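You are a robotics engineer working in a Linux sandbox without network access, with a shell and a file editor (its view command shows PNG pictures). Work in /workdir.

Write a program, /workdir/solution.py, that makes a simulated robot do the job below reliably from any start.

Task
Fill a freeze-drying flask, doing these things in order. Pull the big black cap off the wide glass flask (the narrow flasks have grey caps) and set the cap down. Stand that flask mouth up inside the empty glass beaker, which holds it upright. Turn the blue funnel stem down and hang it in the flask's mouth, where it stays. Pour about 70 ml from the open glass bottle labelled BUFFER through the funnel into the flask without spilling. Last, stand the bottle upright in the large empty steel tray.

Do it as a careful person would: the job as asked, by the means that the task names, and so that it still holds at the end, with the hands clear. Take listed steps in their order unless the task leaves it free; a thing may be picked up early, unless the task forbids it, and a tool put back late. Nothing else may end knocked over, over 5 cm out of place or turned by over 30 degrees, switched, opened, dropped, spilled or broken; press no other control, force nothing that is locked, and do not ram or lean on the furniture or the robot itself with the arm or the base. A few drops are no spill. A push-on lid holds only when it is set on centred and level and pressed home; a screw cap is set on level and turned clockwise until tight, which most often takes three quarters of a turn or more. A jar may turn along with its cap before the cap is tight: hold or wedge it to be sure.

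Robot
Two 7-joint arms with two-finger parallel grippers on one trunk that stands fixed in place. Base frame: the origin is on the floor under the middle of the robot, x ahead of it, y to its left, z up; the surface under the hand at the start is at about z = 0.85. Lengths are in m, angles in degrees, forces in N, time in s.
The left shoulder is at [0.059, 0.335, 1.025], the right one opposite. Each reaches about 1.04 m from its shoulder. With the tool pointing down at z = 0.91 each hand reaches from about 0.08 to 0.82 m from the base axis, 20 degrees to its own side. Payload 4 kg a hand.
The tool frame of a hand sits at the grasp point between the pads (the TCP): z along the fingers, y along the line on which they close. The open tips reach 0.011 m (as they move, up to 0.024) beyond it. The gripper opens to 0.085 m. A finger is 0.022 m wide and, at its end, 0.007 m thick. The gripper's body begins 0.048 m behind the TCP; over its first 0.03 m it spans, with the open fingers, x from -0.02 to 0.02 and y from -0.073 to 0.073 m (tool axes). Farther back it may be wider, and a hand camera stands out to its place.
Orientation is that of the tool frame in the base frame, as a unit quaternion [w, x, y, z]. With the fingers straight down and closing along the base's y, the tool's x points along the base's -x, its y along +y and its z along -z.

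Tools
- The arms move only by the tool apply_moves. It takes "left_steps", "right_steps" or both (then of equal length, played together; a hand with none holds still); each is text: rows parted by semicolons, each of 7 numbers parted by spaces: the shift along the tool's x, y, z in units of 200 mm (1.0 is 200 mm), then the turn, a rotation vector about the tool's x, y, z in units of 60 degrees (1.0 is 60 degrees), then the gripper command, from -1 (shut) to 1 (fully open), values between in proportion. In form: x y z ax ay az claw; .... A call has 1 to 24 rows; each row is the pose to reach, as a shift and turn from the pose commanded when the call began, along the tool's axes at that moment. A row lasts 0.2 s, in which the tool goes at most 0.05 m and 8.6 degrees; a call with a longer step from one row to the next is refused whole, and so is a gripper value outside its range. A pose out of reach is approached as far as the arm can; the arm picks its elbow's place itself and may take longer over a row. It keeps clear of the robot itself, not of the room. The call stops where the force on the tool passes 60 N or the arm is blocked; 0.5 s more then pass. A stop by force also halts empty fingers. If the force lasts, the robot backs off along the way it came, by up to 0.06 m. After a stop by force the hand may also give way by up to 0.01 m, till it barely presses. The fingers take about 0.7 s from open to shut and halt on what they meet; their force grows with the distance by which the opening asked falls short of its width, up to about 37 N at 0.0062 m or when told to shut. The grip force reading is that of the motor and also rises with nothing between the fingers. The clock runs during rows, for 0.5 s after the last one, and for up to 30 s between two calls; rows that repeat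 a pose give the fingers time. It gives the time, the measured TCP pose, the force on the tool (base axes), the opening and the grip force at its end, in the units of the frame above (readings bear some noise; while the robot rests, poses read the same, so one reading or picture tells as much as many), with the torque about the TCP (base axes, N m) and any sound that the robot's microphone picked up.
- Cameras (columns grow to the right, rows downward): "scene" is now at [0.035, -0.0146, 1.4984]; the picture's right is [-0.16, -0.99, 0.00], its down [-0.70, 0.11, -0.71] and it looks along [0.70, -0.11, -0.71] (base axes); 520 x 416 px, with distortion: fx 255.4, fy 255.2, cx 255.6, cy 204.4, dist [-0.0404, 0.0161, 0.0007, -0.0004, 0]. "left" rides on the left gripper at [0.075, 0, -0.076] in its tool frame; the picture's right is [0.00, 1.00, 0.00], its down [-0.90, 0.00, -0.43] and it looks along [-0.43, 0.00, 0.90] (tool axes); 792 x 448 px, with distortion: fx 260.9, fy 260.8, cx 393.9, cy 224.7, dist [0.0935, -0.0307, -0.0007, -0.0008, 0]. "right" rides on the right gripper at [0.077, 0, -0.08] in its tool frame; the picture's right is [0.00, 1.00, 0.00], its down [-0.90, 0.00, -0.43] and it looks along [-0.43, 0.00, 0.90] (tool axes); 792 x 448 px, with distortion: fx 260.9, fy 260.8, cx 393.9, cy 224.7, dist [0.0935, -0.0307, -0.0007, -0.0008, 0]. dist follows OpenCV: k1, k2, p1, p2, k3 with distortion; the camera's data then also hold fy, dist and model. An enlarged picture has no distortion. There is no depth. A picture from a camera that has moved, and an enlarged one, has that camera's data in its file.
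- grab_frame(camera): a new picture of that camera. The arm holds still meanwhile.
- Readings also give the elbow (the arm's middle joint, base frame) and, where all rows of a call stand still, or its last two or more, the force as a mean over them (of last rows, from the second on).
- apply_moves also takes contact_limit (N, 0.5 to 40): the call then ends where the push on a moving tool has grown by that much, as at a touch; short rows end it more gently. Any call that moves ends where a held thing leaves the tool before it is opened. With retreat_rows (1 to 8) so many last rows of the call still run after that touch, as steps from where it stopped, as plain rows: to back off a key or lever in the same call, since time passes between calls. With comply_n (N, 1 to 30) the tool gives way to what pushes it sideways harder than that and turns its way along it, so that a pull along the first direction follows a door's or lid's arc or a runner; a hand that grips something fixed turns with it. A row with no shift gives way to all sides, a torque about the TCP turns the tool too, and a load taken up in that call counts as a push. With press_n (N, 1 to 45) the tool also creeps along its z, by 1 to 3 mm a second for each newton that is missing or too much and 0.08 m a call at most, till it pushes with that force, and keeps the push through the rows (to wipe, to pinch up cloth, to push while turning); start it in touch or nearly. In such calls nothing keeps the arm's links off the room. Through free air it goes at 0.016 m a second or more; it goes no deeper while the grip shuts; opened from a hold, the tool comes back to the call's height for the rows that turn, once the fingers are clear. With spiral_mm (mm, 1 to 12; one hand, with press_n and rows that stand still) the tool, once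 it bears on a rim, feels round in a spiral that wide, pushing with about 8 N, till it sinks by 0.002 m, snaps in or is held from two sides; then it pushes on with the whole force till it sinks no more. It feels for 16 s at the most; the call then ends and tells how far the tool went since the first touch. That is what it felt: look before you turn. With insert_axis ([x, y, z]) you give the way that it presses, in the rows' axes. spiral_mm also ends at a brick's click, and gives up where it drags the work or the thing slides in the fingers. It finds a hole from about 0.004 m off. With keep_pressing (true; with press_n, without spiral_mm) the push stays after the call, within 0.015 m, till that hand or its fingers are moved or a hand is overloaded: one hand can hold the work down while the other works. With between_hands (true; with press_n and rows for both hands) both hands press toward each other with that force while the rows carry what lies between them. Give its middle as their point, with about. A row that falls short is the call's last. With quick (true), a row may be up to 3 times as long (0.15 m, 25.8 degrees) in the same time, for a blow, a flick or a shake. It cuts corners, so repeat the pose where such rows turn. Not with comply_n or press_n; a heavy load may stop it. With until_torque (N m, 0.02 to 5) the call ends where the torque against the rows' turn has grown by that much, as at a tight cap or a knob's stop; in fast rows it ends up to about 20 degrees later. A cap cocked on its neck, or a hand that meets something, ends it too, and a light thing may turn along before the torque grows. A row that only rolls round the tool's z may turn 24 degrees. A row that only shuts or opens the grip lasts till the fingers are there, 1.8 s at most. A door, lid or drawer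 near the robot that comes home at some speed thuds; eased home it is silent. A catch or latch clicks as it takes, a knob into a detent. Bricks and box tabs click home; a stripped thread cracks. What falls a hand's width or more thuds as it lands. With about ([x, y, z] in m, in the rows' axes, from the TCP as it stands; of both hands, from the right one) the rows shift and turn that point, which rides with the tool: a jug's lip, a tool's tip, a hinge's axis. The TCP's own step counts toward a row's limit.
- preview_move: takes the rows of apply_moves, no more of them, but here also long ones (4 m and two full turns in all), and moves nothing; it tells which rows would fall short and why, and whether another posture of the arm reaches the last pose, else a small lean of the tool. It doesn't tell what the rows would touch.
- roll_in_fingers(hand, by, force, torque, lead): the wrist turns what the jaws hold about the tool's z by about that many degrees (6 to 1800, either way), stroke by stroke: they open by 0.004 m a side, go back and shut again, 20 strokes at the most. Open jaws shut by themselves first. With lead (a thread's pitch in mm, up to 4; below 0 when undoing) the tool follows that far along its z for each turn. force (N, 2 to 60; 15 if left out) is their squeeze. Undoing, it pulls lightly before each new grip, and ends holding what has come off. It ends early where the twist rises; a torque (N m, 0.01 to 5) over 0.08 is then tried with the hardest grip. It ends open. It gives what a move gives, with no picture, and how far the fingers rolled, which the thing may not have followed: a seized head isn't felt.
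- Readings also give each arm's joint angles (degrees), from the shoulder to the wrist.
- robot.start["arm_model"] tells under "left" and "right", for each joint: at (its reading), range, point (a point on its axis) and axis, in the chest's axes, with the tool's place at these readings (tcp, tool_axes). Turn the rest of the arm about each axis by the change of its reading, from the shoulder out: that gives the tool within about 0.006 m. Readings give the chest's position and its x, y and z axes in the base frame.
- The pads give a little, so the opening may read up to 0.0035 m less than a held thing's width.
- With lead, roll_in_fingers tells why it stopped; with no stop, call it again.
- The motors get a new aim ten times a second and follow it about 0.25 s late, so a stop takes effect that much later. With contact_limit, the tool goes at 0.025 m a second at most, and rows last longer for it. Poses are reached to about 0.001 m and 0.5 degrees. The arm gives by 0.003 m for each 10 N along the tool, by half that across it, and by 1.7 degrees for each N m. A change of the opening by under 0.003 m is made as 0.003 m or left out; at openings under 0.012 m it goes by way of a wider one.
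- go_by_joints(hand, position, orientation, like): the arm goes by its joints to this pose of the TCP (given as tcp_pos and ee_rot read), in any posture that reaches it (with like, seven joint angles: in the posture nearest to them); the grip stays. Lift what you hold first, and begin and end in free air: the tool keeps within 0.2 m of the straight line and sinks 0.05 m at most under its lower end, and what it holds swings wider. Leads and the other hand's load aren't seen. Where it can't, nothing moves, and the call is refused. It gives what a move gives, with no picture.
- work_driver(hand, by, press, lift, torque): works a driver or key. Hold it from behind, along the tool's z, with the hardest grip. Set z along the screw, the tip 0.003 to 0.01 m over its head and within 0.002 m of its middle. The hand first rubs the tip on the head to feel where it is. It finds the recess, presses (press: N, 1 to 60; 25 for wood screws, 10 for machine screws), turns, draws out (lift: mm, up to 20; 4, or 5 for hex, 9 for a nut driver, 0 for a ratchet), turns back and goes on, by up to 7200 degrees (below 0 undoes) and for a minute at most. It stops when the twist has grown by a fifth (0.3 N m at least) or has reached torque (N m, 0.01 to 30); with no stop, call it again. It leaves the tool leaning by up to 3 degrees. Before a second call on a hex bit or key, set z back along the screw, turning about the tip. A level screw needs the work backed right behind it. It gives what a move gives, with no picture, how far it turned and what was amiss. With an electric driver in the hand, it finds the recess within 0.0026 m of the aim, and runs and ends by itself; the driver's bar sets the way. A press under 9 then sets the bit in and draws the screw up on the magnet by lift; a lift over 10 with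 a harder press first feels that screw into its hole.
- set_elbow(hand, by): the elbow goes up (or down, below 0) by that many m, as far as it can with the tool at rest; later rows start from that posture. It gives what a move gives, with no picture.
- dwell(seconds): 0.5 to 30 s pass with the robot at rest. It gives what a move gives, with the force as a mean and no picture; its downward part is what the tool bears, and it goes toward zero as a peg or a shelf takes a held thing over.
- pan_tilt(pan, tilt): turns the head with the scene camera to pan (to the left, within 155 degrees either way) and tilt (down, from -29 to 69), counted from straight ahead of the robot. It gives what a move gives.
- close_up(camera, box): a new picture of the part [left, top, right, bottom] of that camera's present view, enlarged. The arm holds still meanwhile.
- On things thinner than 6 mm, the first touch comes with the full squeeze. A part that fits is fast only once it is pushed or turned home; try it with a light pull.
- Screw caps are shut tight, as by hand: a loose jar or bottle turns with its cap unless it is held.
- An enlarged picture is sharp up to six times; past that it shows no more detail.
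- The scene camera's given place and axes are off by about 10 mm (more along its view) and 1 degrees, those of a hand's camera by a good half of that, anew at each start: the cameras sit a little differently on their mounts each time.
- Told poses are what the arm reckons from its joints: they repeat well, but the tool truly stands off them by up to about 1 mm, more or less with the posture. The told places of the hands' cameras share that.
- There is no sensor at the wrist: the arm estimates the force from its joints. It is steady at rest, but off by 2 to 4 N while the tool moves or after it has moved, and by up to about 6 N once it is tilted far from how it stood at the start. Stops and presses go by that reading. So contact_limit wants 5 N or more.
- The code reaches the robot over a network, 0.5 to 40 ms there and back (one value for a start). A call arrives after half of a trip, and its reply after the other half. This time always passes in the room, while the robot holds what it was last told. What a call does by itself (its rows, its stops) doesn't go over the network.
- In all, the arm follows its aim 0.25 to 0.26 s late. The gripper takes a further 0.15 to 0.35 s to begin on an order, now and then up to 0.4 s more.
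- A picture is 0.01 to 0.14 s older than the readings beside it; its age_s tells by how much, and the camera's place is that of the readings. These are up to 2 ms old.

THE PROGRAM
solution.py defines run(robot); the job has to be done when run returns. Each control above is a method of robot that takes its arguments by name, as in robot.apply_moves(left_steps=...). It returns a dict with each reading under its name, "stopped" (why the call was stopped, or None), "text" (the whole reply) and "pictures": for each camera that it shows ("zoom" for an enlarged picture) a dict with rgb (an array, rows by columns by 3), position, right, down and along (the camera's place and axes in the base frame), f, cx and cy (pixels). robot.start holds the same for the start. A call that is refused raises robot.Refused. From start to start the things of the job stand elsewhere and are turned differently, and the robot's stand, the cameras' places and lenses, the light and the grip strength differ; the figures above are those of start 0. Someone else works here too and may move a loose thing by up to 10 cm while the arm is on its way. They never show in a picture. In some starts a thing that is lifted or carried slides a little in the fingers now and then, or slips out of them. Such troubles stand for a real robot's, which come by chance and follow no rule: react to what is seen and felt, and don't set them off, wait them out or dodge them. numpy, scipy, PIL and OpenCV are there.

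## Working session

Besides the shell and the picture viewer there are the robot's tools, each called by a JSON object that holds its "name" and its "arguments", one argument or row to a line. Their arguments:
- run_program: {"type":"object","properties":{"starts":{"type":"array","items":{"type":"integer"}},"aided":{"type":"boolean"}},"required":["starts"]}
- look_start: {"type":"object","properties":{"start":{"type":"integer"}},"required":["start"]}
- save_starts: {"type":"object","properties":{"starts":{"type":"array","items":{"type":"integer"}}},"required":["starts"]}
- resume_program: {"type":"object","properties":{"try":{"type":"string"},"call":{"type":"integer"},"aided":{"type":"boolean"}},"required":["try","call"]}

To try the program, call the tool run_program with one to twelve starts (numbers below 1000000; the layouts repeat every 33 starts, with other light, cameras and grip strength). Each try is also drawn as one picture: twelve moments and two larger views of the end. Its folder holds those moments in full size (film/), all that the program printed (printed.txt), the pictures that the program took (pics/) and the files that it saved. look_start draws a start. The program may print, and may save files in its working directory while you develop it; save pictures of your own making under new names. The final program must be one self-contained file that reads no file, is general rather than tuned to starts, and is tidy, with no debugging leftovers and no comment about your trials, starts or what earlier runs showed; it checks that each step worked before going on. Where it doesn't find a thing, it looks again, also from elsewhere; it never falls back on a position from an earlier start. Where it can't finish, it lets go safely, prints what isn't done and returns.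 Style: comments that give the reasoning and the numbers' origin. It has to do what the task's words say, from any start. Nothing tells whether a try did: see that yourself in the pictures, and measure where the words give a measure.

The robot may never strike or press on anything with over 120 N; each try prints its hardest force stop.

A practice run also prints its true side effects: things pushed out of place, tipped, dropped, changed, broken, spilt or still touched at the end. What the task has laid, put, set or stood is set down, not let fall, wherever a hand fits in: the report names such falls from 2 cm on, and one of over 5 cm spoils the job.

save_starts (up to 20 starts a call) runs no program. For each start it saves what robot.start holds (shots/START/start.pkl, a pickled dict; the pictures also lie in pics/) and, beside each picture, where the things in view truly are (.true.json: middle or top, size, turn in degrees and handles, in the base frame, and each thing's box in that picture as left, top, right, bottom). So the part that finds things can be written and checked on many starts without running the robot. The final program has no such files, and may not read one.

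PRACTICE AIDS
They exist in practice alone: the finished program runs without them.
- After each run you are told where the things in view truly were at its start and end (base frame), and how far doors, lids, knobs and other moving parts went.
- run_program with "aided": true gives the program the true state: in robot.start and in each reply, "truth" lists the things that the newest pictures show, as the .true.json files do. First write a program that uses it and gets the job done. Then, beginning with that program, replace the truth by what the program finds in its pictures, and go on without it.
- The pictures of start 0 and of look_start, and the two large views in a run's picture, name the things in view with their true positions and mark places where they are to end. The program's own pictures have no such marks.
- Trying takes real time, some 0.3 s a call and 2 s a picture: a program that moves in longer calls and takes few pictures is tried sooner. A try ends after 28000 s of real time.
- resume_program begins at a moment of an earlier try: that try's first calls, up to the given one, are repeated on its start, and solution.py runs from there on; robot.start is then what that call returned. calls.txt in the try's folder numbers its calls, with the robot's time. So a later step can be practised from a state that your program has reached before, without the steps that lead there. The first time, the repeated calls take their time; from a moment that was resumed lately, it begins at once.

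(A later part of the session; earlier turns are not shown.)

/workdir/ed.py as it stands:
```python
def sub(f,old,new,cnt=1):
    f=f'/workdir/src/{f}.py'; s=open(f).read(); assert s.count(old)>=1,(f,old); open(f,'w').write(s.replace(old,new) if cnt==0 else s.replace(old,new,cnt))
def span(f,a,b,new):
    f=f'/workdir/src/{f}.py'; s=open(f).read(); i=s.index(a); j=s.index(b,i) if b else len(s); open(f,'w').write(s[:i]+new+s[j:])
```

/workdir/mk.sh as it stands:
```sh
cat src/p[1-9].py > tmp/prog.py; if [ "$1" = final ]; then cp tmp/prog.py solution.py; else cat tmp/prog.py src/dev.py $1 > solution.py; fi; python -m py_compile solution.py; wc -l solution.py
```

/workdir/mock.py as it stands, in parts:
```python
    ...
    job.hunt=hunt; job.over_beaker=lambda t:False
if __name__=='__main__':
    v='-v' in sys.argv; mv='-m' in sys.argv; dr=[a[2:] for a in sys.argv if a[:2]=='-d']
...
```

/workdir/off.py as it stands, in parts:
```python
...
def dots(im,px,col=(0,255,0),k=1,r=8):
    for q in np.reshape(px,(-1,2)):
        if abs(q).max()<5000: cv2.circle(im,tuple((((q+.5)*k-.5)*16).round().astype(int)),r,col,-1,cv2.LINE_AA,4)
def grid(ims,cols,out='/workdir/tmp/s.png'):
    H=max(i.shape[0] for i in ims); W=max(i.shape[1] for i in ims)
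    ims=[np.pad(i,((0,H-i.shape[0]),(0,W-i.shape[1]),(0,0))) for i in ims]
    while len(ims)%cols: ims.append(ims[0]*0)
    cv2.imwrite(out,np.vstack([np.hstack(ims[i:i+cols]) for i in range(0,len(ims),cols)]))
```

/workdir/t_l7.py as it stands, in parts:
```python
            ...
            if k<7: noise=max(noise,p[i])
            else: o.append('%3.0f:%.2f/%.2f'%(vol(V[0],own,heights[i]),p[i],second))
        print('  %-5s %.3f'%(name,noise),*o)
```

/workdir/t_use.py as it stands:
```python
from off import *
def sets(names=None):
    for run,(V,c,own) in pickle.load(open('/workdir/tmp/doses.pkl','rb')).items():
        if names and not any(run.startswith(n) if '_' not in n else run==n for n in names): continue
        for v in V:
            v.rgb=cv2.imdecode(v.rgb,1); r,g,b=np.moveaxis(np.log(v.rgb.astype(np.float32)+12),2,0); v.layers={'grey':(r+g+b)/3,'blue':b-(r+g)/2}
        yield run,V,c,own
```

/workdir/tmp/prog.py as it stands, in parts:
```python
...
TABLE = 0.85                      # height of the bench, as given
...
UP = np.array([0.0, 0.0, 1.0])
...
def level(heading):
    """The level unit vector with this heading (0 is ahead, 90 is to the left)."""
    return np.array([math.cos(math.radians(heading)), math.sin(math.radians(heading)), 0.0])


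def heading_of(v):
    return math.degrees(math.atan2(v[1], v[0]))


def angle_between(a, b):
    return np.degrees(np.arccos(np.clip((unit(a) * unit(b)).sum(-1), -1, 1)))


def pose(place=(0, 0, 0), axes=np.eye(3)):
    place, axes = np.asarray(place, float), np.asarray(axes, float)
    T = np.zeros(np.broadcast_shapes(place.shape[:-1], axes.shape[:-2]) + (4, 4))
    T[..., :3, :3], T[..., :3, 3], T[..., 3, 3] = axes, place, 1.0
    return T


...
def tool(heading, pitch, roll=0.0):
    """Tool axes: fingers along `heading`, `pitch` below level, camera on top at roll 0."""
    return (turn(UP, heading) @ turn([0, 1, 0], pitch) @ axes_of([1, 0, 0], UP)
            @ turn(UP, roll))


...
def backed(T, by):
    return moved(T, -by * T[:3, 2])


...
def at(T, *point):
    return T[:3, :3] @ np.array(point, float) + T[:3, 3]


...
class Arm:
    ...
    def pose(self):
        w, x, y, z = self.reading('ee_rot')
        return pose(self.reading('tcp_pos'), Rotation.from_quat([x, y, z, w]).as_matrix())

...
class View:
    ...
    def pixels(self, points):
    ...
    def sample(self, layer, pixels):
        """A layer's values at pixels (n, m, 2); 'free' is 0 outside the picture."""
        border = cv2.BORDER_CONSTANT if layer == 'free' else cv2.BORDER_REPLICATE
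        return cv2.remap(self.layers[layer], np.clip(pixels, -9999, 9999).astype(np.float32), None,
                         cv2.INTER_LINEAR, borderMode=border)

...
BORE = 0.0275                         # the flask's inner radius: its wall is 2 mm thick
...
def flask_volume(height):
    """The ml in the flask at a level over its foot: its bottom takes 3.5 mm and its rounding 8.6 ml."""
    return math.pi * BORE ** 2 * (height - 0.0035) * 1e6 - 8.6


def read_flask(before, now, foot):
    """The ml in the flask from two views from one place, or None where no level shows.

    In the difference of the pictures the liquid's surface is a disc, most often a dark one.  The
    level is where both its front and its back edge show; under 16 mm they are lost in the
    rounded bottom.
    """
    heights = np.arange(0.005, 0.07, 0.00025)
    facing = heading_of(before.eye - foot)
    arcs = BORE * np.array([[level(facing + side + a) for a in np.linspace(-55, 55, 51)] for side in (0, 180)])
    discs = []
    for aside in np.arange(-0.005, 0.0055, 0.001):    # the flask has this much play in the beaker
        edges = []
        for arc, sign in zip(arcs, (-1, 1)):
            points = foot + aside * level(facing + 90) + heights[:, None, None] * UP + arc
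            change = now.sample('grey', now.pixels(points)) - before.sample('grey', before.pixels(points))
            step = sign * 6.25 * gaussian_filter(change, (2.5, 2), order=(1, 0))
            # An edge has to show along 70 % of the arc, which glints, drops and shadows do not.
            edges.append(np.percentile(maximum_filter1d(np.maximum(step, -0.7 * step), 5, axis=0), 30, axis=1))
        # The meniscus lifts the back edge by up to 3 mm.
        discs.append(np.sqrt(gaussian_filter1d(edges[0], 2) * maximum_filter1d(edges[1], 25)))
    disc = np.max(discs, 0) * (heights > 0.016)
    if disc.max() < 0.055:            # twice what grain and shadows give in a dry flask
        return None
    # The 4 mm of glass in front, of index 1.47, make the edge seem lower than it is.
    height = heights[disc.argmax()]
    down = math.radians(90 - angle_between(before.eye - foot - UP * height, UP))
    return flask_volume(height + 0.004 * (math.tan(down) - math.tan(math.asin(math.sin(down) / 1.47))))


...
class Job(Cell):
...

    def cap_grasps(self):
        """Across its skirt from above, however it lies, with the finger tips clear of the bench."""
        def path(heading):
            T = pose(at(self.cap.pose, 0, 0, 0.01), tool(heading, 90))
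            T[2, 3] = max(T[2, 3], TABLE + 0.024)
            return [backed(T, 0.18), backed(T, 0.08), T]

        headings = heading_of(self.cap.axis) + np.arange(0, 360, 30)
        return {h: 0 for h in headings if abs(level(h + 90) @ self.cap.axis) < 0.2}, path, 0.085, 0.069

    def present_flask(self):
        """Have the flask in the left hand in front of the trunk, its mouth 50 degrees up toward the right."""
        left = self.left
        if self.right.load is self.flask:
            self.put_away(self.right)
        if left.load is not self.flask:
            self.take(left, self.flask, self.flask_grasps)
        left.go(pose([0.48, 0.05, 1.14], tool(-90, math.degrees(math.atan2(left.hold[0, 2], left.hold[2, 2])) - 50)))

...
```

View /workdir/tmp/s.png

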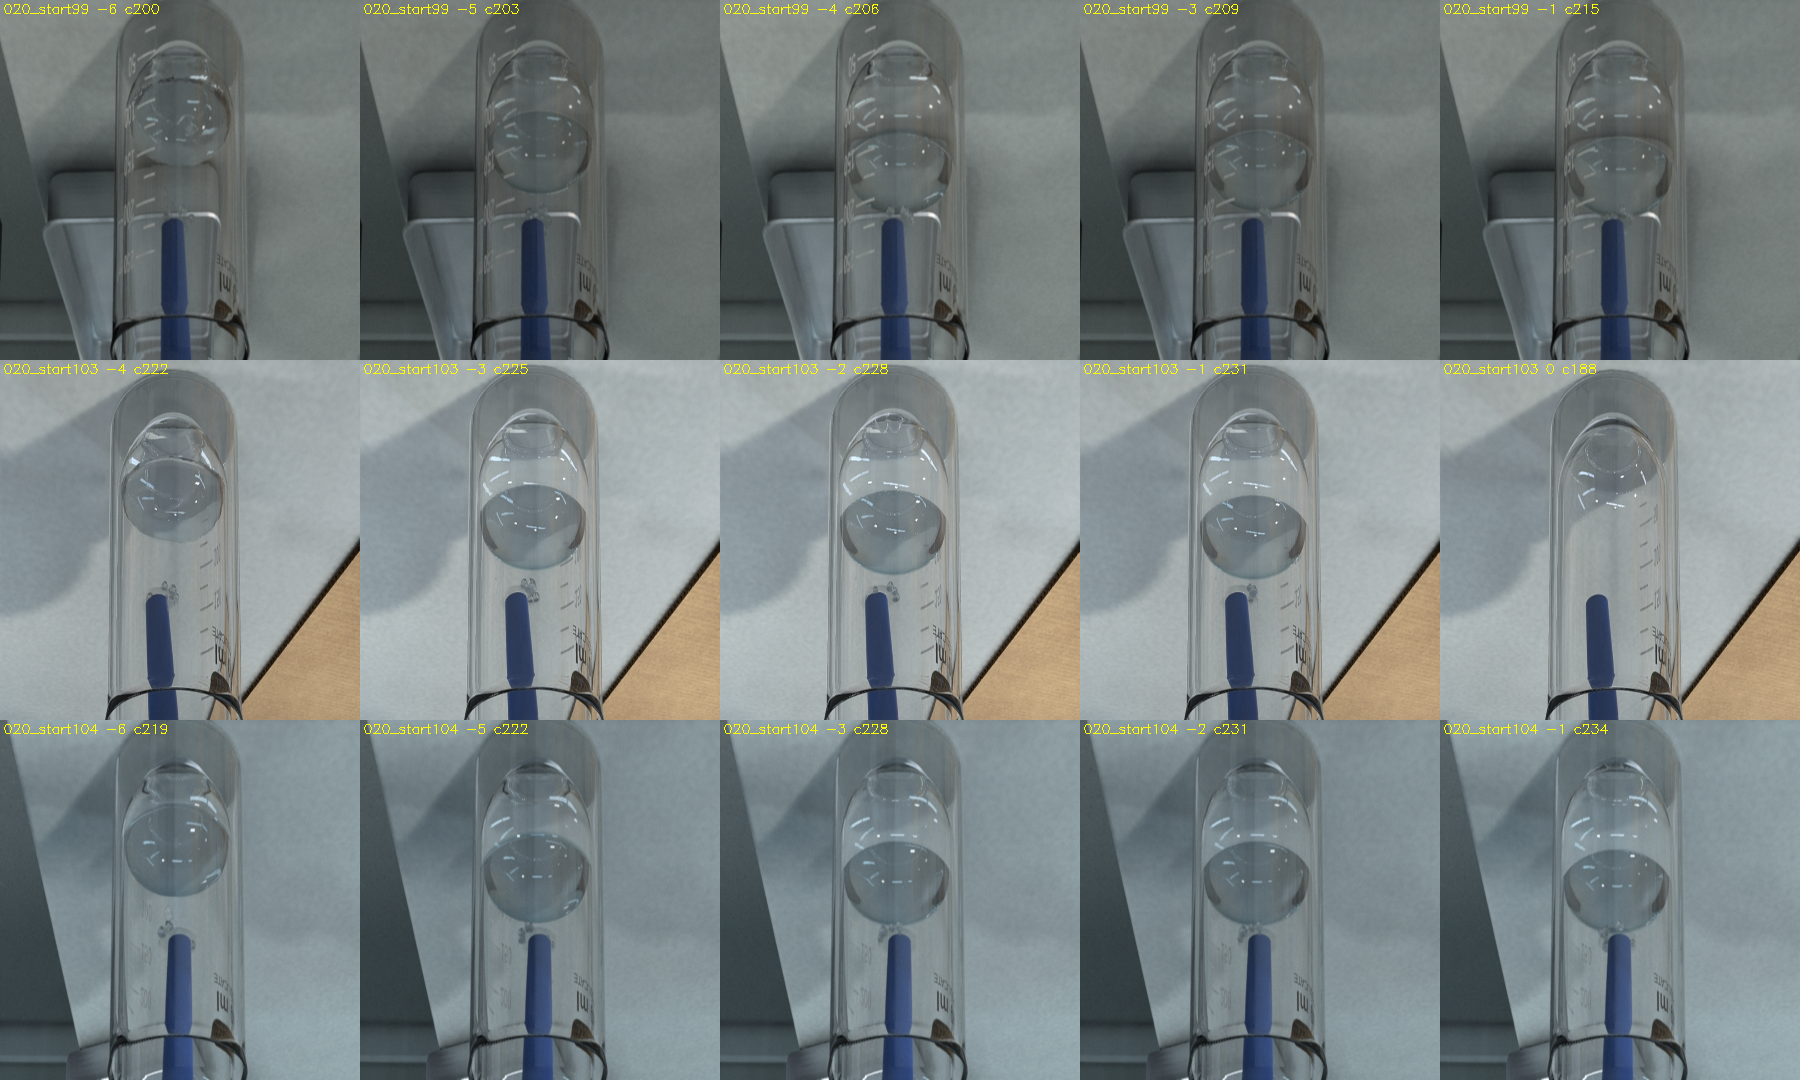

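```bash
cd /workdir && cat > t_l8.py <<'E'
from t_use import *
heights=np.arange(0.005,0.07,0.00025)
def vol(before,foot,h):
    down=math.radians(90-angle_between(before.eye-foot-UP*h,UP))
    return flask_volume(h+0.004*(math.tan(down)-math.tan(math.asin(math.sin(down)/1.47))))
def profile(before,now,foot,W=55,q=30,neg=.7,tol=5,lift=25,sig=2.5,detail=False,mix=0,wb=None):
    facing=heading_of(before.eye-foot)
    arcs=BORE*np.array([[level(facing+side+a) for a in np.linspace(-w,w,51)] for side,w in ((0,W),(180,wb or W))])
    discs=[];E=[]
    for aside in np.arange(-0.005,0.0055,0.001):
        edges=[]
        for arc,sign in zip(arcs,(-1,1)):
            points=foot+aside*level(facing+90)+heights[:,None,None]*UP+arc
            change=now.sample('grey',now.pixels(points))-before.sample('grey',before.pixels(points))
            step=sign*2.5*sig*gaussian_filter(change,(sig,2),order=(1,0))
            e=[np.percentile(maximum_filter1d(s,tol,axis=0),q,axis=1) for s in (np.maximum(step,-neg*step),step)]
            edges.append(np.maximum((1-mix)*e[0]+mix*e[1],0))
        discs.append(np.sqrt(gaussian_filter1d(edges[0],2)*maximum_filter1d(edges[1],lift))); E.append(edges)
    if detail: return np.array(discs),np.array(E)
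    return np.max(discs,0)*(heights>0.016)
if __name__=='__main__':
  for run,V,c,own in sets(['019','020']):
    o=[];noise=0
    for k,v in enumerate(V[1:],1):
        if k<len(V)-7: continue
        p=profile(V[0],v,own); i=p.argmax(); second=p[abs(np.arange(len(p))-i)>14].max()
        o.append('%3.0f:%.2f/%.2f'%(vol(V[0],own,heights[i]),p[i],second))
    print(run[4:].replace('start',''),'e%.0f'%(90-angle_between(V[0].eye-own-UP*.03,UP)),*o)
E
python t_l8.py
```

```text
18 e26 128:0.01/0.01 128:0.01/0.01  23:0.02/0.02  32:0.17/0.09  55:0.20/0.07  63:0.23/0.08  68:0.21/0.08
19 e26 144:0.01/0.01  23:0.02/0.01  40:0.15/0.12  58:0.22/0.09  63:0.21/0.08  67:0.16/0.08  69:0.19/0.09
20 e26  81:0.01/0.01  78:0.01/0.01  82:0.01/0.01  23:0.05/0.02  42:0.12/0.09  64:0.16/0.12  70:0.13/0.11
21 e27 147:0.01/0.01  23:0.02/0.01  34:0.14/0.07  58:0.16/0.08  64:0.17/0.08  65:0.19/0.07  68:0.18/0.07
22 e27  55:0.02/0.02  30:0.17/0.09  52:0.19/0.12  63:0.17/0.09  67:0.19/0.09  67:0.19/0.06  68:0.20/0.07
23 e36  28:0.01/0.01  58:0.02/0.02  31:0.10/0.04  49:0.17/0.11  61:0.19/0.12  65:0.14/0.11  69:0.13/0.10
24 e26 130:0.01/0.01 133:0.01/0.01  24:0.13/0.04  51:0.21/0.11  61:0.19/0.10  65:0.17/0.08  68:0.20/0.09
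25 e27 146:0.01/0.01  23:0.02/0.02  38:0.21/0.08  57:0.16/0.09  64:0.18/0.08  67:0.15/0.08  71:0.18/0.06
26 e26 104:0.01/0.01 117:0.01/0.01  24:0.01/0.01  29:0.11/0.04  56:0.15/0.08  63:0.13/0.08  68:0.12/0.08
27 e26 131:0.01/0.01  24:0.02/0.01  42:0.14/0.11  60:0.20/0.11  63:0.18/0.06  67:0.15/0.09  68:0.15/0.08
28 e25 101:0.02/0.01 101:0.02/0.01  23:0.04/0.03  39:0.21/0.10  59:0.20/0.11  63:0.21/0.07  69:0.21/0.05
29 e25  23:0.02/0.02  33:0.14/0.11  51:0.19/0.10  58:0.14/0.09  64:0.15/0.10  67:0.15/0.07  69:0.17/0.06
100 e27 121:0.03/0.02  23:0.08/0.03  44:0.18/0.11  61:0.18/0.09  63:0.18/0.07  66:0.15/0.07  71:0.15/0.07
101 e26 148:0.01/0.01  84:0.01/0.01 148:0.01/0.01  34:0.14/0.09  55:0.19/0.10  64:0.18/0.06  68:0.17/0.05
102 e27 140:0.01/0.01 141:0.01/0.01 143:0.02/0.01  23:0.03/0.02  38:0.16/0.09  60:0.24/0.08  71:0.14/0.09
103 e27  23:0.01/0.01  23:0.01/0.01  23:0.02/0.01  23:0.10/0.10  63:0.25/0.08  67:0.21/0.08  71:0.21/0.10
104 e27  57:0.02/0.01  38:0.16/0.09  60:0.19/0.09  64:0.21/0.08  64:0.20/0.07  63:0.20/0.07  70:0.21/0.06
110 e26  45:0.01/0.01  25:0.02/0.02  37:0.12/0.08  58:0.21/0.11  63:0.24/0.07  65:0.22/0.06  71:0.13/0.08
116 e27 147:0.01/0.01 140:0.01/0.01  23:0.09/0.04  43:0.23/0.10  62:0.17/0.09  66:0.20/0.08  68:0.20/0.08
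129 e26 142:0.01/0.01  23:0.03/0.03  37:0.20/0.10  57:0.18/0.07  66:0.17/0.07  67:0.16/0.06  70:0.19/0.07
130 e27  55:0.01/0.01  55:0.01/0.01  53:0.01/0.01  23:0.03/0.02  47:0.15/0.10  65:0.10/0.07  70:0.10/0.07
131 e27 147:0.01/0.01 147:0.01/0.01  23:0.02/0.02  34:0.07/0.05  57:0.15/0.06  66:0.12/0.08  68:0.11/0.07
23 e26 112:0.02/0.02 119:0.02/0.02  55:0.03/0.03  37:0.18/0.10  61:0.14/0.07  66:0.13/0.06  70:0.15/0.06
99 e26  23:0.01/0.01  29:0.12/0.06  40:0.09/0.08  69:0.14/0.08  39:0.09/0.08  70:0.11/0.08  71:0.12/0.08
```

```bash
cd /workdir && cat > t_l9.py <<'E'
from t_l8 import *
ims=[]
want={'020_start99':[-5,-3],'020_start103':[-4],'019_start20':[-1],'019_start23':[-1],'020_start130':[-1]}
for run,V,c,own in sets(list(want)):
    for k in want[run]:
        b,v=V[0],V[k]; d=v.layers['grey']-b.layers['grey']; d-=np.median(d)
        im=cv2.cvtColor(np.clip(128+350*d,0,255).astype(np.uint8),8); s=500/im.shape[0]; im=cv2.resize(im,None,fx=s,fy=s)
        D,E=profile(b,v,own,detail=True); p=D.max(0)*(heights>.016); i=p.argmax(); j=np.where(abs(np.arange(len(p))-i)>14,p,0).argmax()
        f=heading_of(b.eye-own)
        for ii,col in((i,(0,255,0)),(j,(0,0,255))):
            a=D[:,ii].argmax(); P_=own+(a-5)*.001*level(f+90)+heights[ii]*UP+BORE*np.array([level(f+x) for x in list(range(-55,56,10))+list(range(125,236,10))])
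            dots(im,b.pixels(P_),col,s,r=18)
            print(run,k,'%.0f ml'%vol(b,own,heights[ii]),'aside',a-5,'front %.2f back %.2f'%(gaussian_filter1d(E[a,0],2)[ii],maximum_filter1d(E[a,1],25)[ii]),'back at %+.1f'%((E[a,1][max(ii-12,0):ii+13].argmax()-12)/4))
        ims.append(im[::-1,100:400])
grid(ims,6)
E
python t_l9.py
```

```text
019_start20 -1 70 ml aside 0 front 0.15 back 0.12 back at +1.8
019_start20 -1 31 ml aside -1 front 0.06 back 0.21 back at +0.0
019_start23 -1 69 ml aside 2 front 0.12 back 0.13 back at -0.2
019_start23 -1 78 ml aside 2 front 0.09 back 0.12 back at -3.0
020_start103 -4 23 ml aside 1 front 0.11 back 0.09 back at -2.0
020_start103 -4 43 ml aside 0 front 0.12 back 0.08 back at -1.5
020_start130 -1 70 ml aside -2 front 0.15 back 0.08 back at -0.5
020_start130 -1 61 ml aside -4 front 0.06 back 0.07 back at +3.0
020_start99 -5 40 ml aside -2 front 0.07 back 0.10 back at -3.0
020_start99 -5 53 ml aside -1 front 0.07 back 0.09 back at -0.2
020_start99 -3 39 ml aside -2 front 0.07 back 0.11 back at -3.0
020_start99 -3 67 ml aside -1 front 0.07 back 0.09 back at +0.2
```

View /workdir/tmp/s.png

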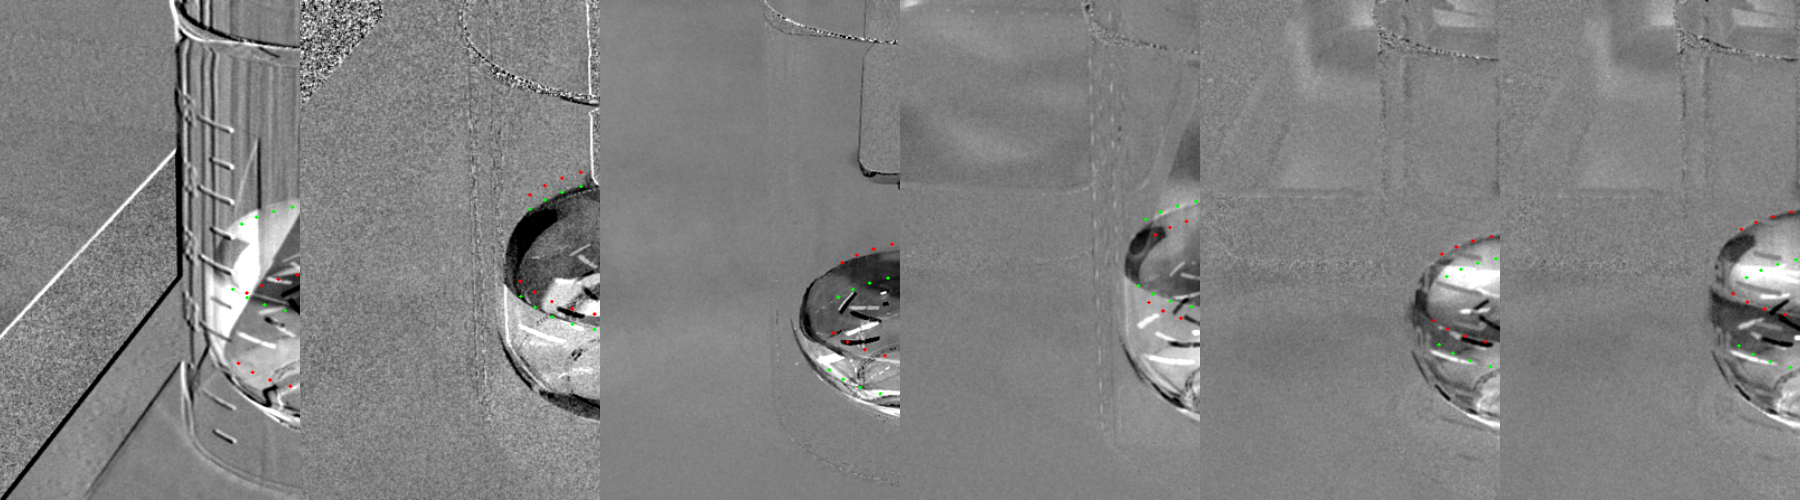

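```bash
cd /workdir && cat > t_l10.py <<'E'
from t_l8 import *
def prof2(D,E,gap=20,lam=1.0):
    back=E[:,1].max(0); above=np.maximum.accumulate(back[::-1])[::-1]; above=np.concatenate([above[gap:],np.zeros(gap)])
    return (D.max(0)-lam*above)*(heights>.016)
R={}
for run,V,c,own in sets():
    R[run]=[(profile(V[0],v,own,detail=True),np.array([vol(V[0],own,h) for h in heights])) for v in V[-7:]]
pickle.dump(R,open('tmp/prof.pkl','wb'))
for run,r in R.items():
    o=[]
    for (D,E),ml in r:
        p=prof2(D,E); i=p.argmax(); second=p[abs(np.arange(len(p))-i)>14].max(); raw=D.max(0)*(heights>.016)
        o.append('%3.0f:%.2f/%.2f%s'%(ml[i],p[i],second,'*' if abs(raw.argmax()-i)>8 and raw.max()>.055 else ' ') if raw.max()>.04 else ' .')
    print(run.replace('start',''),*o)
E
python t_l10.py
```

```text
014_0  .  .  .  31:0.04/0.04   58:0.03/0.02*  74:0.04/0.03   77:0.03/0.02 
014_1  .  .  .  32:0.03/0.03   44:0.05/0.03   78:0.04/0.03*  63:0.07/0.05 
014_2  .  .  27:0.16/0.08   52:0.10/0.05   69:0.06/0.04   90:0.05/0.03   92:0.07/0.02 
015_3  .  .  .  33:0.09/0.04   50:0.13/0.10   63:0.15/0.08   68:0.19/0.04 
015_4  71:0.17/0.08   86:0.14/0.05  102:0.12/0.03  107:0.08/0.05  110:0.08/0.05  143:0.06/0.06* 112:0.06/0.06 
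015_5  65:0.16/0.07   79:0.13/0.04   95:0.12/0.04  101:0.10/0.04  104:0.09/0.04  103:0.06/0.05  103:0.08/0.05 
016_3  .  .
016_5  . 126:0.05/0.03 
017_3 102:0.13/0.01   99:0.09/0.05   99:0.09/0.05   99:0.09/0.06   99:0.09/0.05   99:0.08/0.04   99:0.08/0.05 
017_5 126:0.13/0.06  126:0.12/0.05  126:0.12/0.05  126:0.12/0.05  128:0.13/0.05  128:0.13/0.05  127:0.13/0.05 
018_10  .  .  .  .  42:0.12/0.06   63:0.14/0.07   70:0.17/0.05 
018_12  .  .  26:0.11/0.02   48:0.14/0.07   61:0.16/0.08   67:0.15/0.04   70:0.13/0.03 
018_13  .  .  .  .  24:0.05/0.01   38:0.19/0.04   41:0.17/0.04 
018_15  .  .  29:0.10/0.03   49:0.19/0.07   65:0.18/0.05   65:0.15/0.04   70:0.21/0.06 
018_16  .  .  .  .  33:0.08/0.02   59:0.12/0.05   70:0.11/0.06 
018_7  .  .  .  34:0.07/0.04   54:0.07/0.03   64:0.10/0.05   68:0.11/0.03 
018_8  .  .  .  .  23:0.04/0.01   46:0.18/0.08   68:0.16/0.06 
018_9  .  .  .  .  .  .  .
019_18  .  .  .  32:0.15/0.06   55:0.19/0.05   63:0.21/0.06   68:0.19/0.05 
019_19  .  .  40:0.14/0.11   58:0.20/0.08   63:0.20/0.06   67:0.15/0.06   69:0.18/0.07 
019_20  .  .  .  23:0.04/0.01   42:0.11/0.05   64:0.14/0.10   71:0.12/0.08 
019_21  .  .  34:0.13/0.06   58:0.15/0.07   64:0.16/0.07   65:0.18/0.05   68:0.16/0.04 
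019_22  .  30:0.16/0.07   52:0.16/0.09   63:0.15/0.07   67:0.17/0.07   67:0.17/0.04   68:0.17/0.04 
019_23  .  .  31:0.08/0.02   49:0.12/0.07   61:0.15/0.08   65:0.08/0.06   69:0.10/0.07 
019_24  .  .  24:0.12/0.03   51:0.20/0.10   61:0.18/0.09   65:0.16/0.07   68:0.19/0.05 
019_25  .  .  38:0.19/0.06   57:0.14/0.07   64:0.16/0.03   67:0.13/0.05   71:0.15/0.02 
019_26  .  .  .  29:0.08/0.02   56:0.13/0.07   66:0.10/0.05   68:0.11/0.06 
019_27  .  .  42:0.13/0.06   60:0.19/0.10   63:0.17/0.05   67:0.14/0.04   68:0.14/0.05 
019_28  .  .  .  39:0.18/0.08   59:0.18/0.08   63:0.19/0.05   70:0.19/0.03 
019_29  .  33:0.12/0.07   51:0.17/0.09   58:0.12/0.08   64:0.14/0.09   67:0.14/0.04   69:0.16/0.04 
020_100  .  23:0.05/0.02   44:0.15/0.08   62:0.15/0.06   63:0.16/0.05   66:0.13/0.03   71:0.13/0.05 
020_101  .  .  .  34:0.12/0.06   55:0.15/0.06   64:0.15/0.03   68:0.14/0.03 
020_102  .  .  .  .  38:0.14/0.05   60:0.22/0.04   71:0.12/0.07 
020_103  .  .  .  43:0.09/0.04*  63:0.24/0.06   67:0.20/0.06   71:0.20/0.07 
020_104  .  38:0.14/0.07   60:0.18/0.08   64:0.19/0.07   64:0.19/0.07   64:0.19/0.07   70:0.20/0.05 
020_110  .  .  37:0.11/0.07   58:0.20/0.10   63:0.23/0.06   65:0.21/0.05   71:0.12/0.08 
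020_116  .  .  23:0.07/0.02   43:0.21/0.05   62:0.15/0.07   66:0.18/0.04   68:0.18/0.04 
020_129  .  .  37:0.19/0.08   57:0.17/0.05   66:0.16/0.05   67:0.14/0.04   70:0.17/0.05 
020_130  .  .  .  .  47:0.12/0.09   66:0.08/0.05   70:0.10/0.03 
020_131  .  .  .  34:0.05/0.03   57:0.14/0.04   66:0.11/0.06   68:0.09/0.05 
020_23  .  .  .  37:0.16/0.08   61:0.12/0.05   66:0.11/0.03   70:0.13/0.03 
020_99  .  29:0.11/0.05   53:0.07/0.04*  69:0.13/0.07   67:0.07/0.04*  70:0.10/0.07   71:0.11/0.07 
```

```bash
cd /workdir && python - <<'E'
from ed import *
sub('p6',"    discs = []\n","    discs, backs = [], []\n")
sub('p6',"maximum_filter1d(edges[1], 25)))\n","maximum_filter1d(edges[1], 25)))\n        backs.append(edges[1])\n")
sub('p6','''    # The 4 mm of glass in front, of index 1.47, make the edge seem lower than it is.
    height = heights[disc.argmax()]
''','''    # The liquid bends and mirrors other lines, but from 5 mm over its level on nothing has changed.
    over = np.maximum.accumulate(np.max(backs, 0)[::-1])[::-1]
    height = heights[np.argmax(np.where(disc > 0.045, disc, -1)[:-20] - over[20:])]
    # The 4 mm of glass in front, of index 1.47, make the edge seem lower than it is.
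''')
span('p6',"    def cap_grasps","    def present_flask",'''    def cap_grasps(self):
        """Across its skirt, however it lies, with the finger tips clear of the bench."""
        def path(key):
            T = pose(at(self.cap.pose, 0, 0, 0.01), tool(*key))
            T[2, 3] = max(T[2, 3], TABLE + 0.024)
            return [backed(T, 0.18), backed(T, 0.08), T]

        headings = heading_of(self.cap.axis) + np.arange(0, 360, 30)
        return {(heading, pitch): (90 - pitch) / 15 for heading in headings for pitch in (90, 70, 55)
                if abs(level(heading + 90) @ self.cap.axis) < 0.2}, path, 0.085, 0.069

''')
E
sh mk.sh; python show.py 020_start100 101 150 | cut -c1-150
```

```text
1966 solution.py
101 go_by l t221 [0.364 0.277 1.132] g0.0851 F [0 0 0]  
102 apply l t223 [0.364 0.277 1.132] g0.0504 F [0 0 0]  
   f74 CAP fit<settle<confirm [103] s [0.] c [0.] d [0. 0. 0.] 0.0° err [ 0.7  0.7 -0. ]
   f75 BEAKER fit<settle<confirm [103] s [0.68 0.43] c [0.7 1. ] d [ 1.   1.9 -0.1] 0.0° err [-2.   2.   0.4]
   f76 FUNNEL fit<settle<find [103] s [0.61] c [1.] d [-0.8  0.3 -0. ] 0.0° err [-6.  -8.   0.5]
   f80 FUNNEL fit<settle<<genexp [103] s [0.61] c [1.] d [17.  -1.6 -0. ] 0.0° err [-6.1 -7.9  0.5]
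   f81 BOTTLE fit<settle<confirm [103] s [0. 0.] c [0. 0.] d [0. 0. 0.] 0.0° err [ 0.2 -0.3 -0. ]
104 apply l t225 [0.363 0.277 1.021] g0.0504 F [1 0 2]  
   f82 CAP fit<settle<confirm [105] s [0.] c [0.] d [0. 0. 0.] 0.0° err [ 0.7  0.7 -0. ]
   f83 BEAKER fit<settle<confirm [105] s [0.   0.52] c [0.  0.5] d [ 0.4 -7.   0. ] 0.0° err [-2.5 -6.9  0.5]
   f84 FUNNEL fit<settle<find [105] s [0.57] c [1.] d [ 4.3 -3.9  0.1] 0.0° err [-19.7   5.   -0.4]
   f87 FUNNEL fit<settle<<genexp [105] s [0.57] c [1.] d [16.2  6.   0.3] 0.0° err [-19.8   4.9  -0.2]
   f89 BOTTLE fit<settle<confirm [105] s [0. 0.] c [0. 0.] d [0. 0. 0.] 0.0° err [ 0.2 -0.3 -0. ]
106 apply l t228 [0.367 0.273 0.952] g0.0504 F [-2  0  1]  
107 apply l t230 [0.367 0.274 0.952] g0.0000 F [-2  0  1]  
108 apply l t232 [0.367 0.274 0.952] g0.0496 F [-2  0  1]  
109 apply l t233 [0.367 0.272 1.022] g0.0496 F [ 1 -1 -2]  
110 apply l t234 [0.367 0.272 1.044] g0.0496 F [ 0 -1 -1]  
111 go_by l t236 [0.368 0.273 1.133] g0.0496 F [-2  0 -1]  
112 apply l t238 [0.368 0.273 1.132] g0.0496 F [-2  0 -1]  
   f90 CAP fit<settle<confirm [113] s [0.] c [0.] d [0. 0. 0.] 0.0° err [ 0.7  0.7 -0. ]
   f91 BEAKER fit<settle<confirm [113] s [0.65 0.45] c [0.7 1. ] d [ 0.8  1.3 -0.5] 0.0° err [-2.2  1.4 -0. ]
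   f92 FUNNEL fit<settle<find [113] s [0.05] c [1.] d [ 1.  -4.2  0. ] 0.0° err [-52.6  34.8   0.5]
   f93 FUNNEL fit<settle<<genexp [113] s [0.59] c [1.] d [-0.4 -0.4 -0. ] 0.0° err [-6.1 -7.4  0.5]
   f97 BOTTLE fit<settle<confirm [113] s [0. 0.] c [0. 0.] d [0. 0. 0.] 0.0° err [ 0.2 -0.3 -0. ]
114 apply l t240 [0.368 0.273 1.132] g0.0851 F [-2  0 -1]  
115 go_by l t242 [0.252 0.273 1.209] g0.0851 F [ 1 -1  1]  
117 go_by l t250 [0.331 0.482 1.047] g0.0851 F [-2 -2  1]  
119 go_by l t262 [0.316 0.185 1.13 ] g0.0851 F [0 0 0]  
   f98 FUNNEL fit<settle<find [116, 118, 120] s [0.04] c [3.] d [ 3.3 -1.2  0. ] 0.0° err [-50.3  37.8   0.5]
   f99 FUNNEL fit<settle<<genexp [116, 118, 120] s [0.6] c [3.] d [-1.9 -2.2 -0.1] 0.0° err [-5.6 -7.1  0.4]
121 go_by l t270 [0.3  0.56 1.22] g0.0851 F [1 0 1]  
122 go_by l t274 [0.415 0.227 1.132] g0.0851 F [ 0  3 -1]  
123 apply l t276 [0.415 0.227 1.132] g0.0504 F [0 2 0]  
   f103 CAP fit<settle<confirm [124] s [0.] c [0.] d [0. 0. 0.] 0.0° err [ 0.7  0.7 -0. ]
   f104 BEAKER fit<settle<confirm [124] s [0.18 0.65] c [0.7 0.8] d [-0.8 -8.8  0. ] 0.0° err [-3.8 -8.7  0.5]
   f105 FUNNEL fit<settle<find [124] s [0.6] c [1.] d [-0.7  0.1 -0.1] 0.0° err [-6.2 -7.   0.4]
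   f106 FUNNEL fit<settle<<genexp [124] s [0.6] c [1.] d [-0.7  0.1 -0.1] 0.0° err [-6.2 -7.   0.4]
   f110 BOTTLE fit<settle<confirm [124] s [0. 0.] c [0. 0.] d [0. 0. 0.] 0.0° err [ 0.2 -0.3 -0. ]
125 apply l t277 [0.415 0.227 1.021] g0.0504 F [0 0 1]  
   f111 CAP fit<settle<confirm [126] s [0.] c [0.] d [0. 0. 0.] 0.0° err [ 0.7  0.7 -0. ]
   f112 BEAKER fit<settle<confirm [126] s [0.54 0.76] c [0.3 0.5] d [ 2.2  1.  -0. ] 0.0° err [-0.7  1.   0.5]
   f113 FUNNEL fit<settle<find [126] s [0.57] c [1.] d [-0.4 -0.2  0.2] 0.0° err [-6.7 -7.2  0.7]
   f114 FUNNEL fit<settle<<genexp [126] s [0.57] c [1.] d [-0.4 -0.2  0.2] 0.0° err [-6.7 -7.2  0.7]
   f118 BOTTLE fit<settle<confirm [126] s [0. 0.] c [0. 0.] d [0. 0. 0.] 0.0° err [ 0.2 -0.3 -0. ]
127 apply l t281 [0.414 0.227 0.952] g0.0504 F [1 0 0]  
128 apply l t283 [0.414 0.227 0.952] g0.0179 F [1 0 1]  
129 apply l t285 [0.414 0.227 0.983] g0.0157 F [0 0 1]  
130 dwell r t286 [ 0.3  -0.56  1.22] g0.0755 F [-1  2  0]  
   f119 FUNNEL fit<<genexp<best_of [131] s [0.2] c [0.7] d [ 6.  -3.6 -4.8] 6.7° err [-5.2 -8.7 25.7]
   f219 FUNNEL fit<<genexp<best_of [131] s [0.55] c [0.9] d [-8.2  4.7 -1.8] 4.6° err [ -2.3 -10.1   0.4]
   f220 FUNNEL fit<<genexp<best_of [131] s [0.56] c [0.9] d [-20.2  11.6  -3.6] 16.8° err [-5.4 -8.4  0. ]
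132 apply l t292 [0.414 0.227 0.983] g0.0157 F [-1  0  0] stopped in row 1 (left hand): the force  
133 dwell r t294 [ 0.3  -0.56  1.22] g0.0755 F [-1  2  0]  
134 apply l t296 [0.414 0.227 0.983] g0.0504 F [ 0  0 -1]  
135 apply l t297 [0.414 0.226 1.023] g0.0504 F [ 0  0 -1]  
136 apply l t298 [0.414 0.226 1.044] g0.0504 F [ 0  0 -1]  
137 go_by l t301 [0.414 0.227 1.132] g0.0504 F [0 0 0]  
138 apply l t302 [0.414 0.227 1.132] g0.0504 F [0 0 0]  
   f247 CAP fit<settle<confirm [139] s [0.] c [0.] d [0. 0. 0.] 0.0° err [ 0.7  0.7 -0. ]
   f248 BEAKER fit<settle<confirm [139] s [0.64 0.4 ] c [0.5 0.9] d [ 1.1  1.7 -0.1] 0.0° err [-1.8  1.7  0.4]
   f249 FUNNEL fit<settle<find [139] s [0.6] c [1.] d [ 0.   0.6 -0. ] 0.0° err [-6.6 -7.6  0.5]
   f250 FUNNEL fit<settle<<genexp [139] s [0.59] c [1.] d [ 0.1 -0.2  0. ] 0.0° err [-6.5 -6.5  0.5]
   f254 BOTTLE fit<settle<confirm [139] s [0. 0.] c [0. 0.] d [0. 0. 0.] 0.0° err [ 0.2 -0.3 -0. ]
140 apply l t304 [0.415 0.227 1.023] g0.0504 F [0 2 1]  
   f255 CAP fit<settle<confirm [141] s [0.] c [0.] d [0. 0. 0.] 0.0° err [ 0.7  0.7 -0. ]
   f256 BEAKER fit<settle<confirm [141] s [0.48 0.77] c [0.3 0.5] d [ 2.5  1.1 -0. ] 0.0° err [-0.4  1.2  0.5]
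   f257 FUNNEL fit<settle<find [141] s [0.58] c [1.] d [0.  0.1 0. ] 0.0° err [-6.6 -7.5  0.5]
   f258 FUNNEL fit<settle<<genexp [141] s [0.58] c [1.] d [ 0.  -1.9  0. ] 0.0° err [-6.6 -7.5  0.5]
   f262 BOTTLE fit<settle<confirm [141] s [0. 0.] c [0. 0.] d [0. 0. 0.] 0.0° err [ 0.2 -0.3 -0. ]
142 apply l t308 [0.414 0.227 0.951] g0.0504 F [1 0 2]  
143 apply l t309 [0.414 0.227 0.951] g0.0179 F [1 0 1]  
144 apply l t311 [0.415 0.227 0.982] g0.0179 F [-1  1 -1]  
   f263 FUNNEL fit<<genexp<best_of [145] s [0.58] c [0.7] d [ 5.8 -3.7  0.8] 6.2° err [-4.8 -8.4  1.9]
   f264 FUNNEL fit<<genexp<best_of [145] s [0.57] c [0.6] d [-0.1  0.   1.4] 0.6° err [-5.9 -7.4  2.1]
   f265 FUNNEL fit<<genexp<best_of [145] s [0.58] c [0.7] d [-3.5  1.7  0.6] 10.0° err [-4.6 -8.4  1.7]
146 apply l t313 [0.414 0.228 1.132] g0.0179 F [ 1  0 -1]  
   f266 FUNNEL fit<<genexp<best_of [147] s [0.58] c [0.7] d [ 5.2 -3.   0.1] 7.3° err [-4.6 -8.6  1.3]
   f267 FUNNEL fit<<genexp<best_of [147] s [0.56] c [0.7] d [-0.1 -0.1  0.1] 0.1° err [-5.3 -8.3  1.2]
   f268 FUNNEL fit<<genexp<best_of [147] s [0.56] c [0.7] d [-4.   2.3 -0.5] 8.5° err [-4.7 -8.5  1.1]
148 go_by l t316 [0.514 0.207 1.286] g0.0179 F [ 0 -2 -2]  
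149 go_by l t321 [0.52 0.16 1.17] g0.0179 F [-1 -3  0]  
150 go_by r t326 [ 0.476 -0.071  1.174] g0.0755 F [-2 -1  2]  
```

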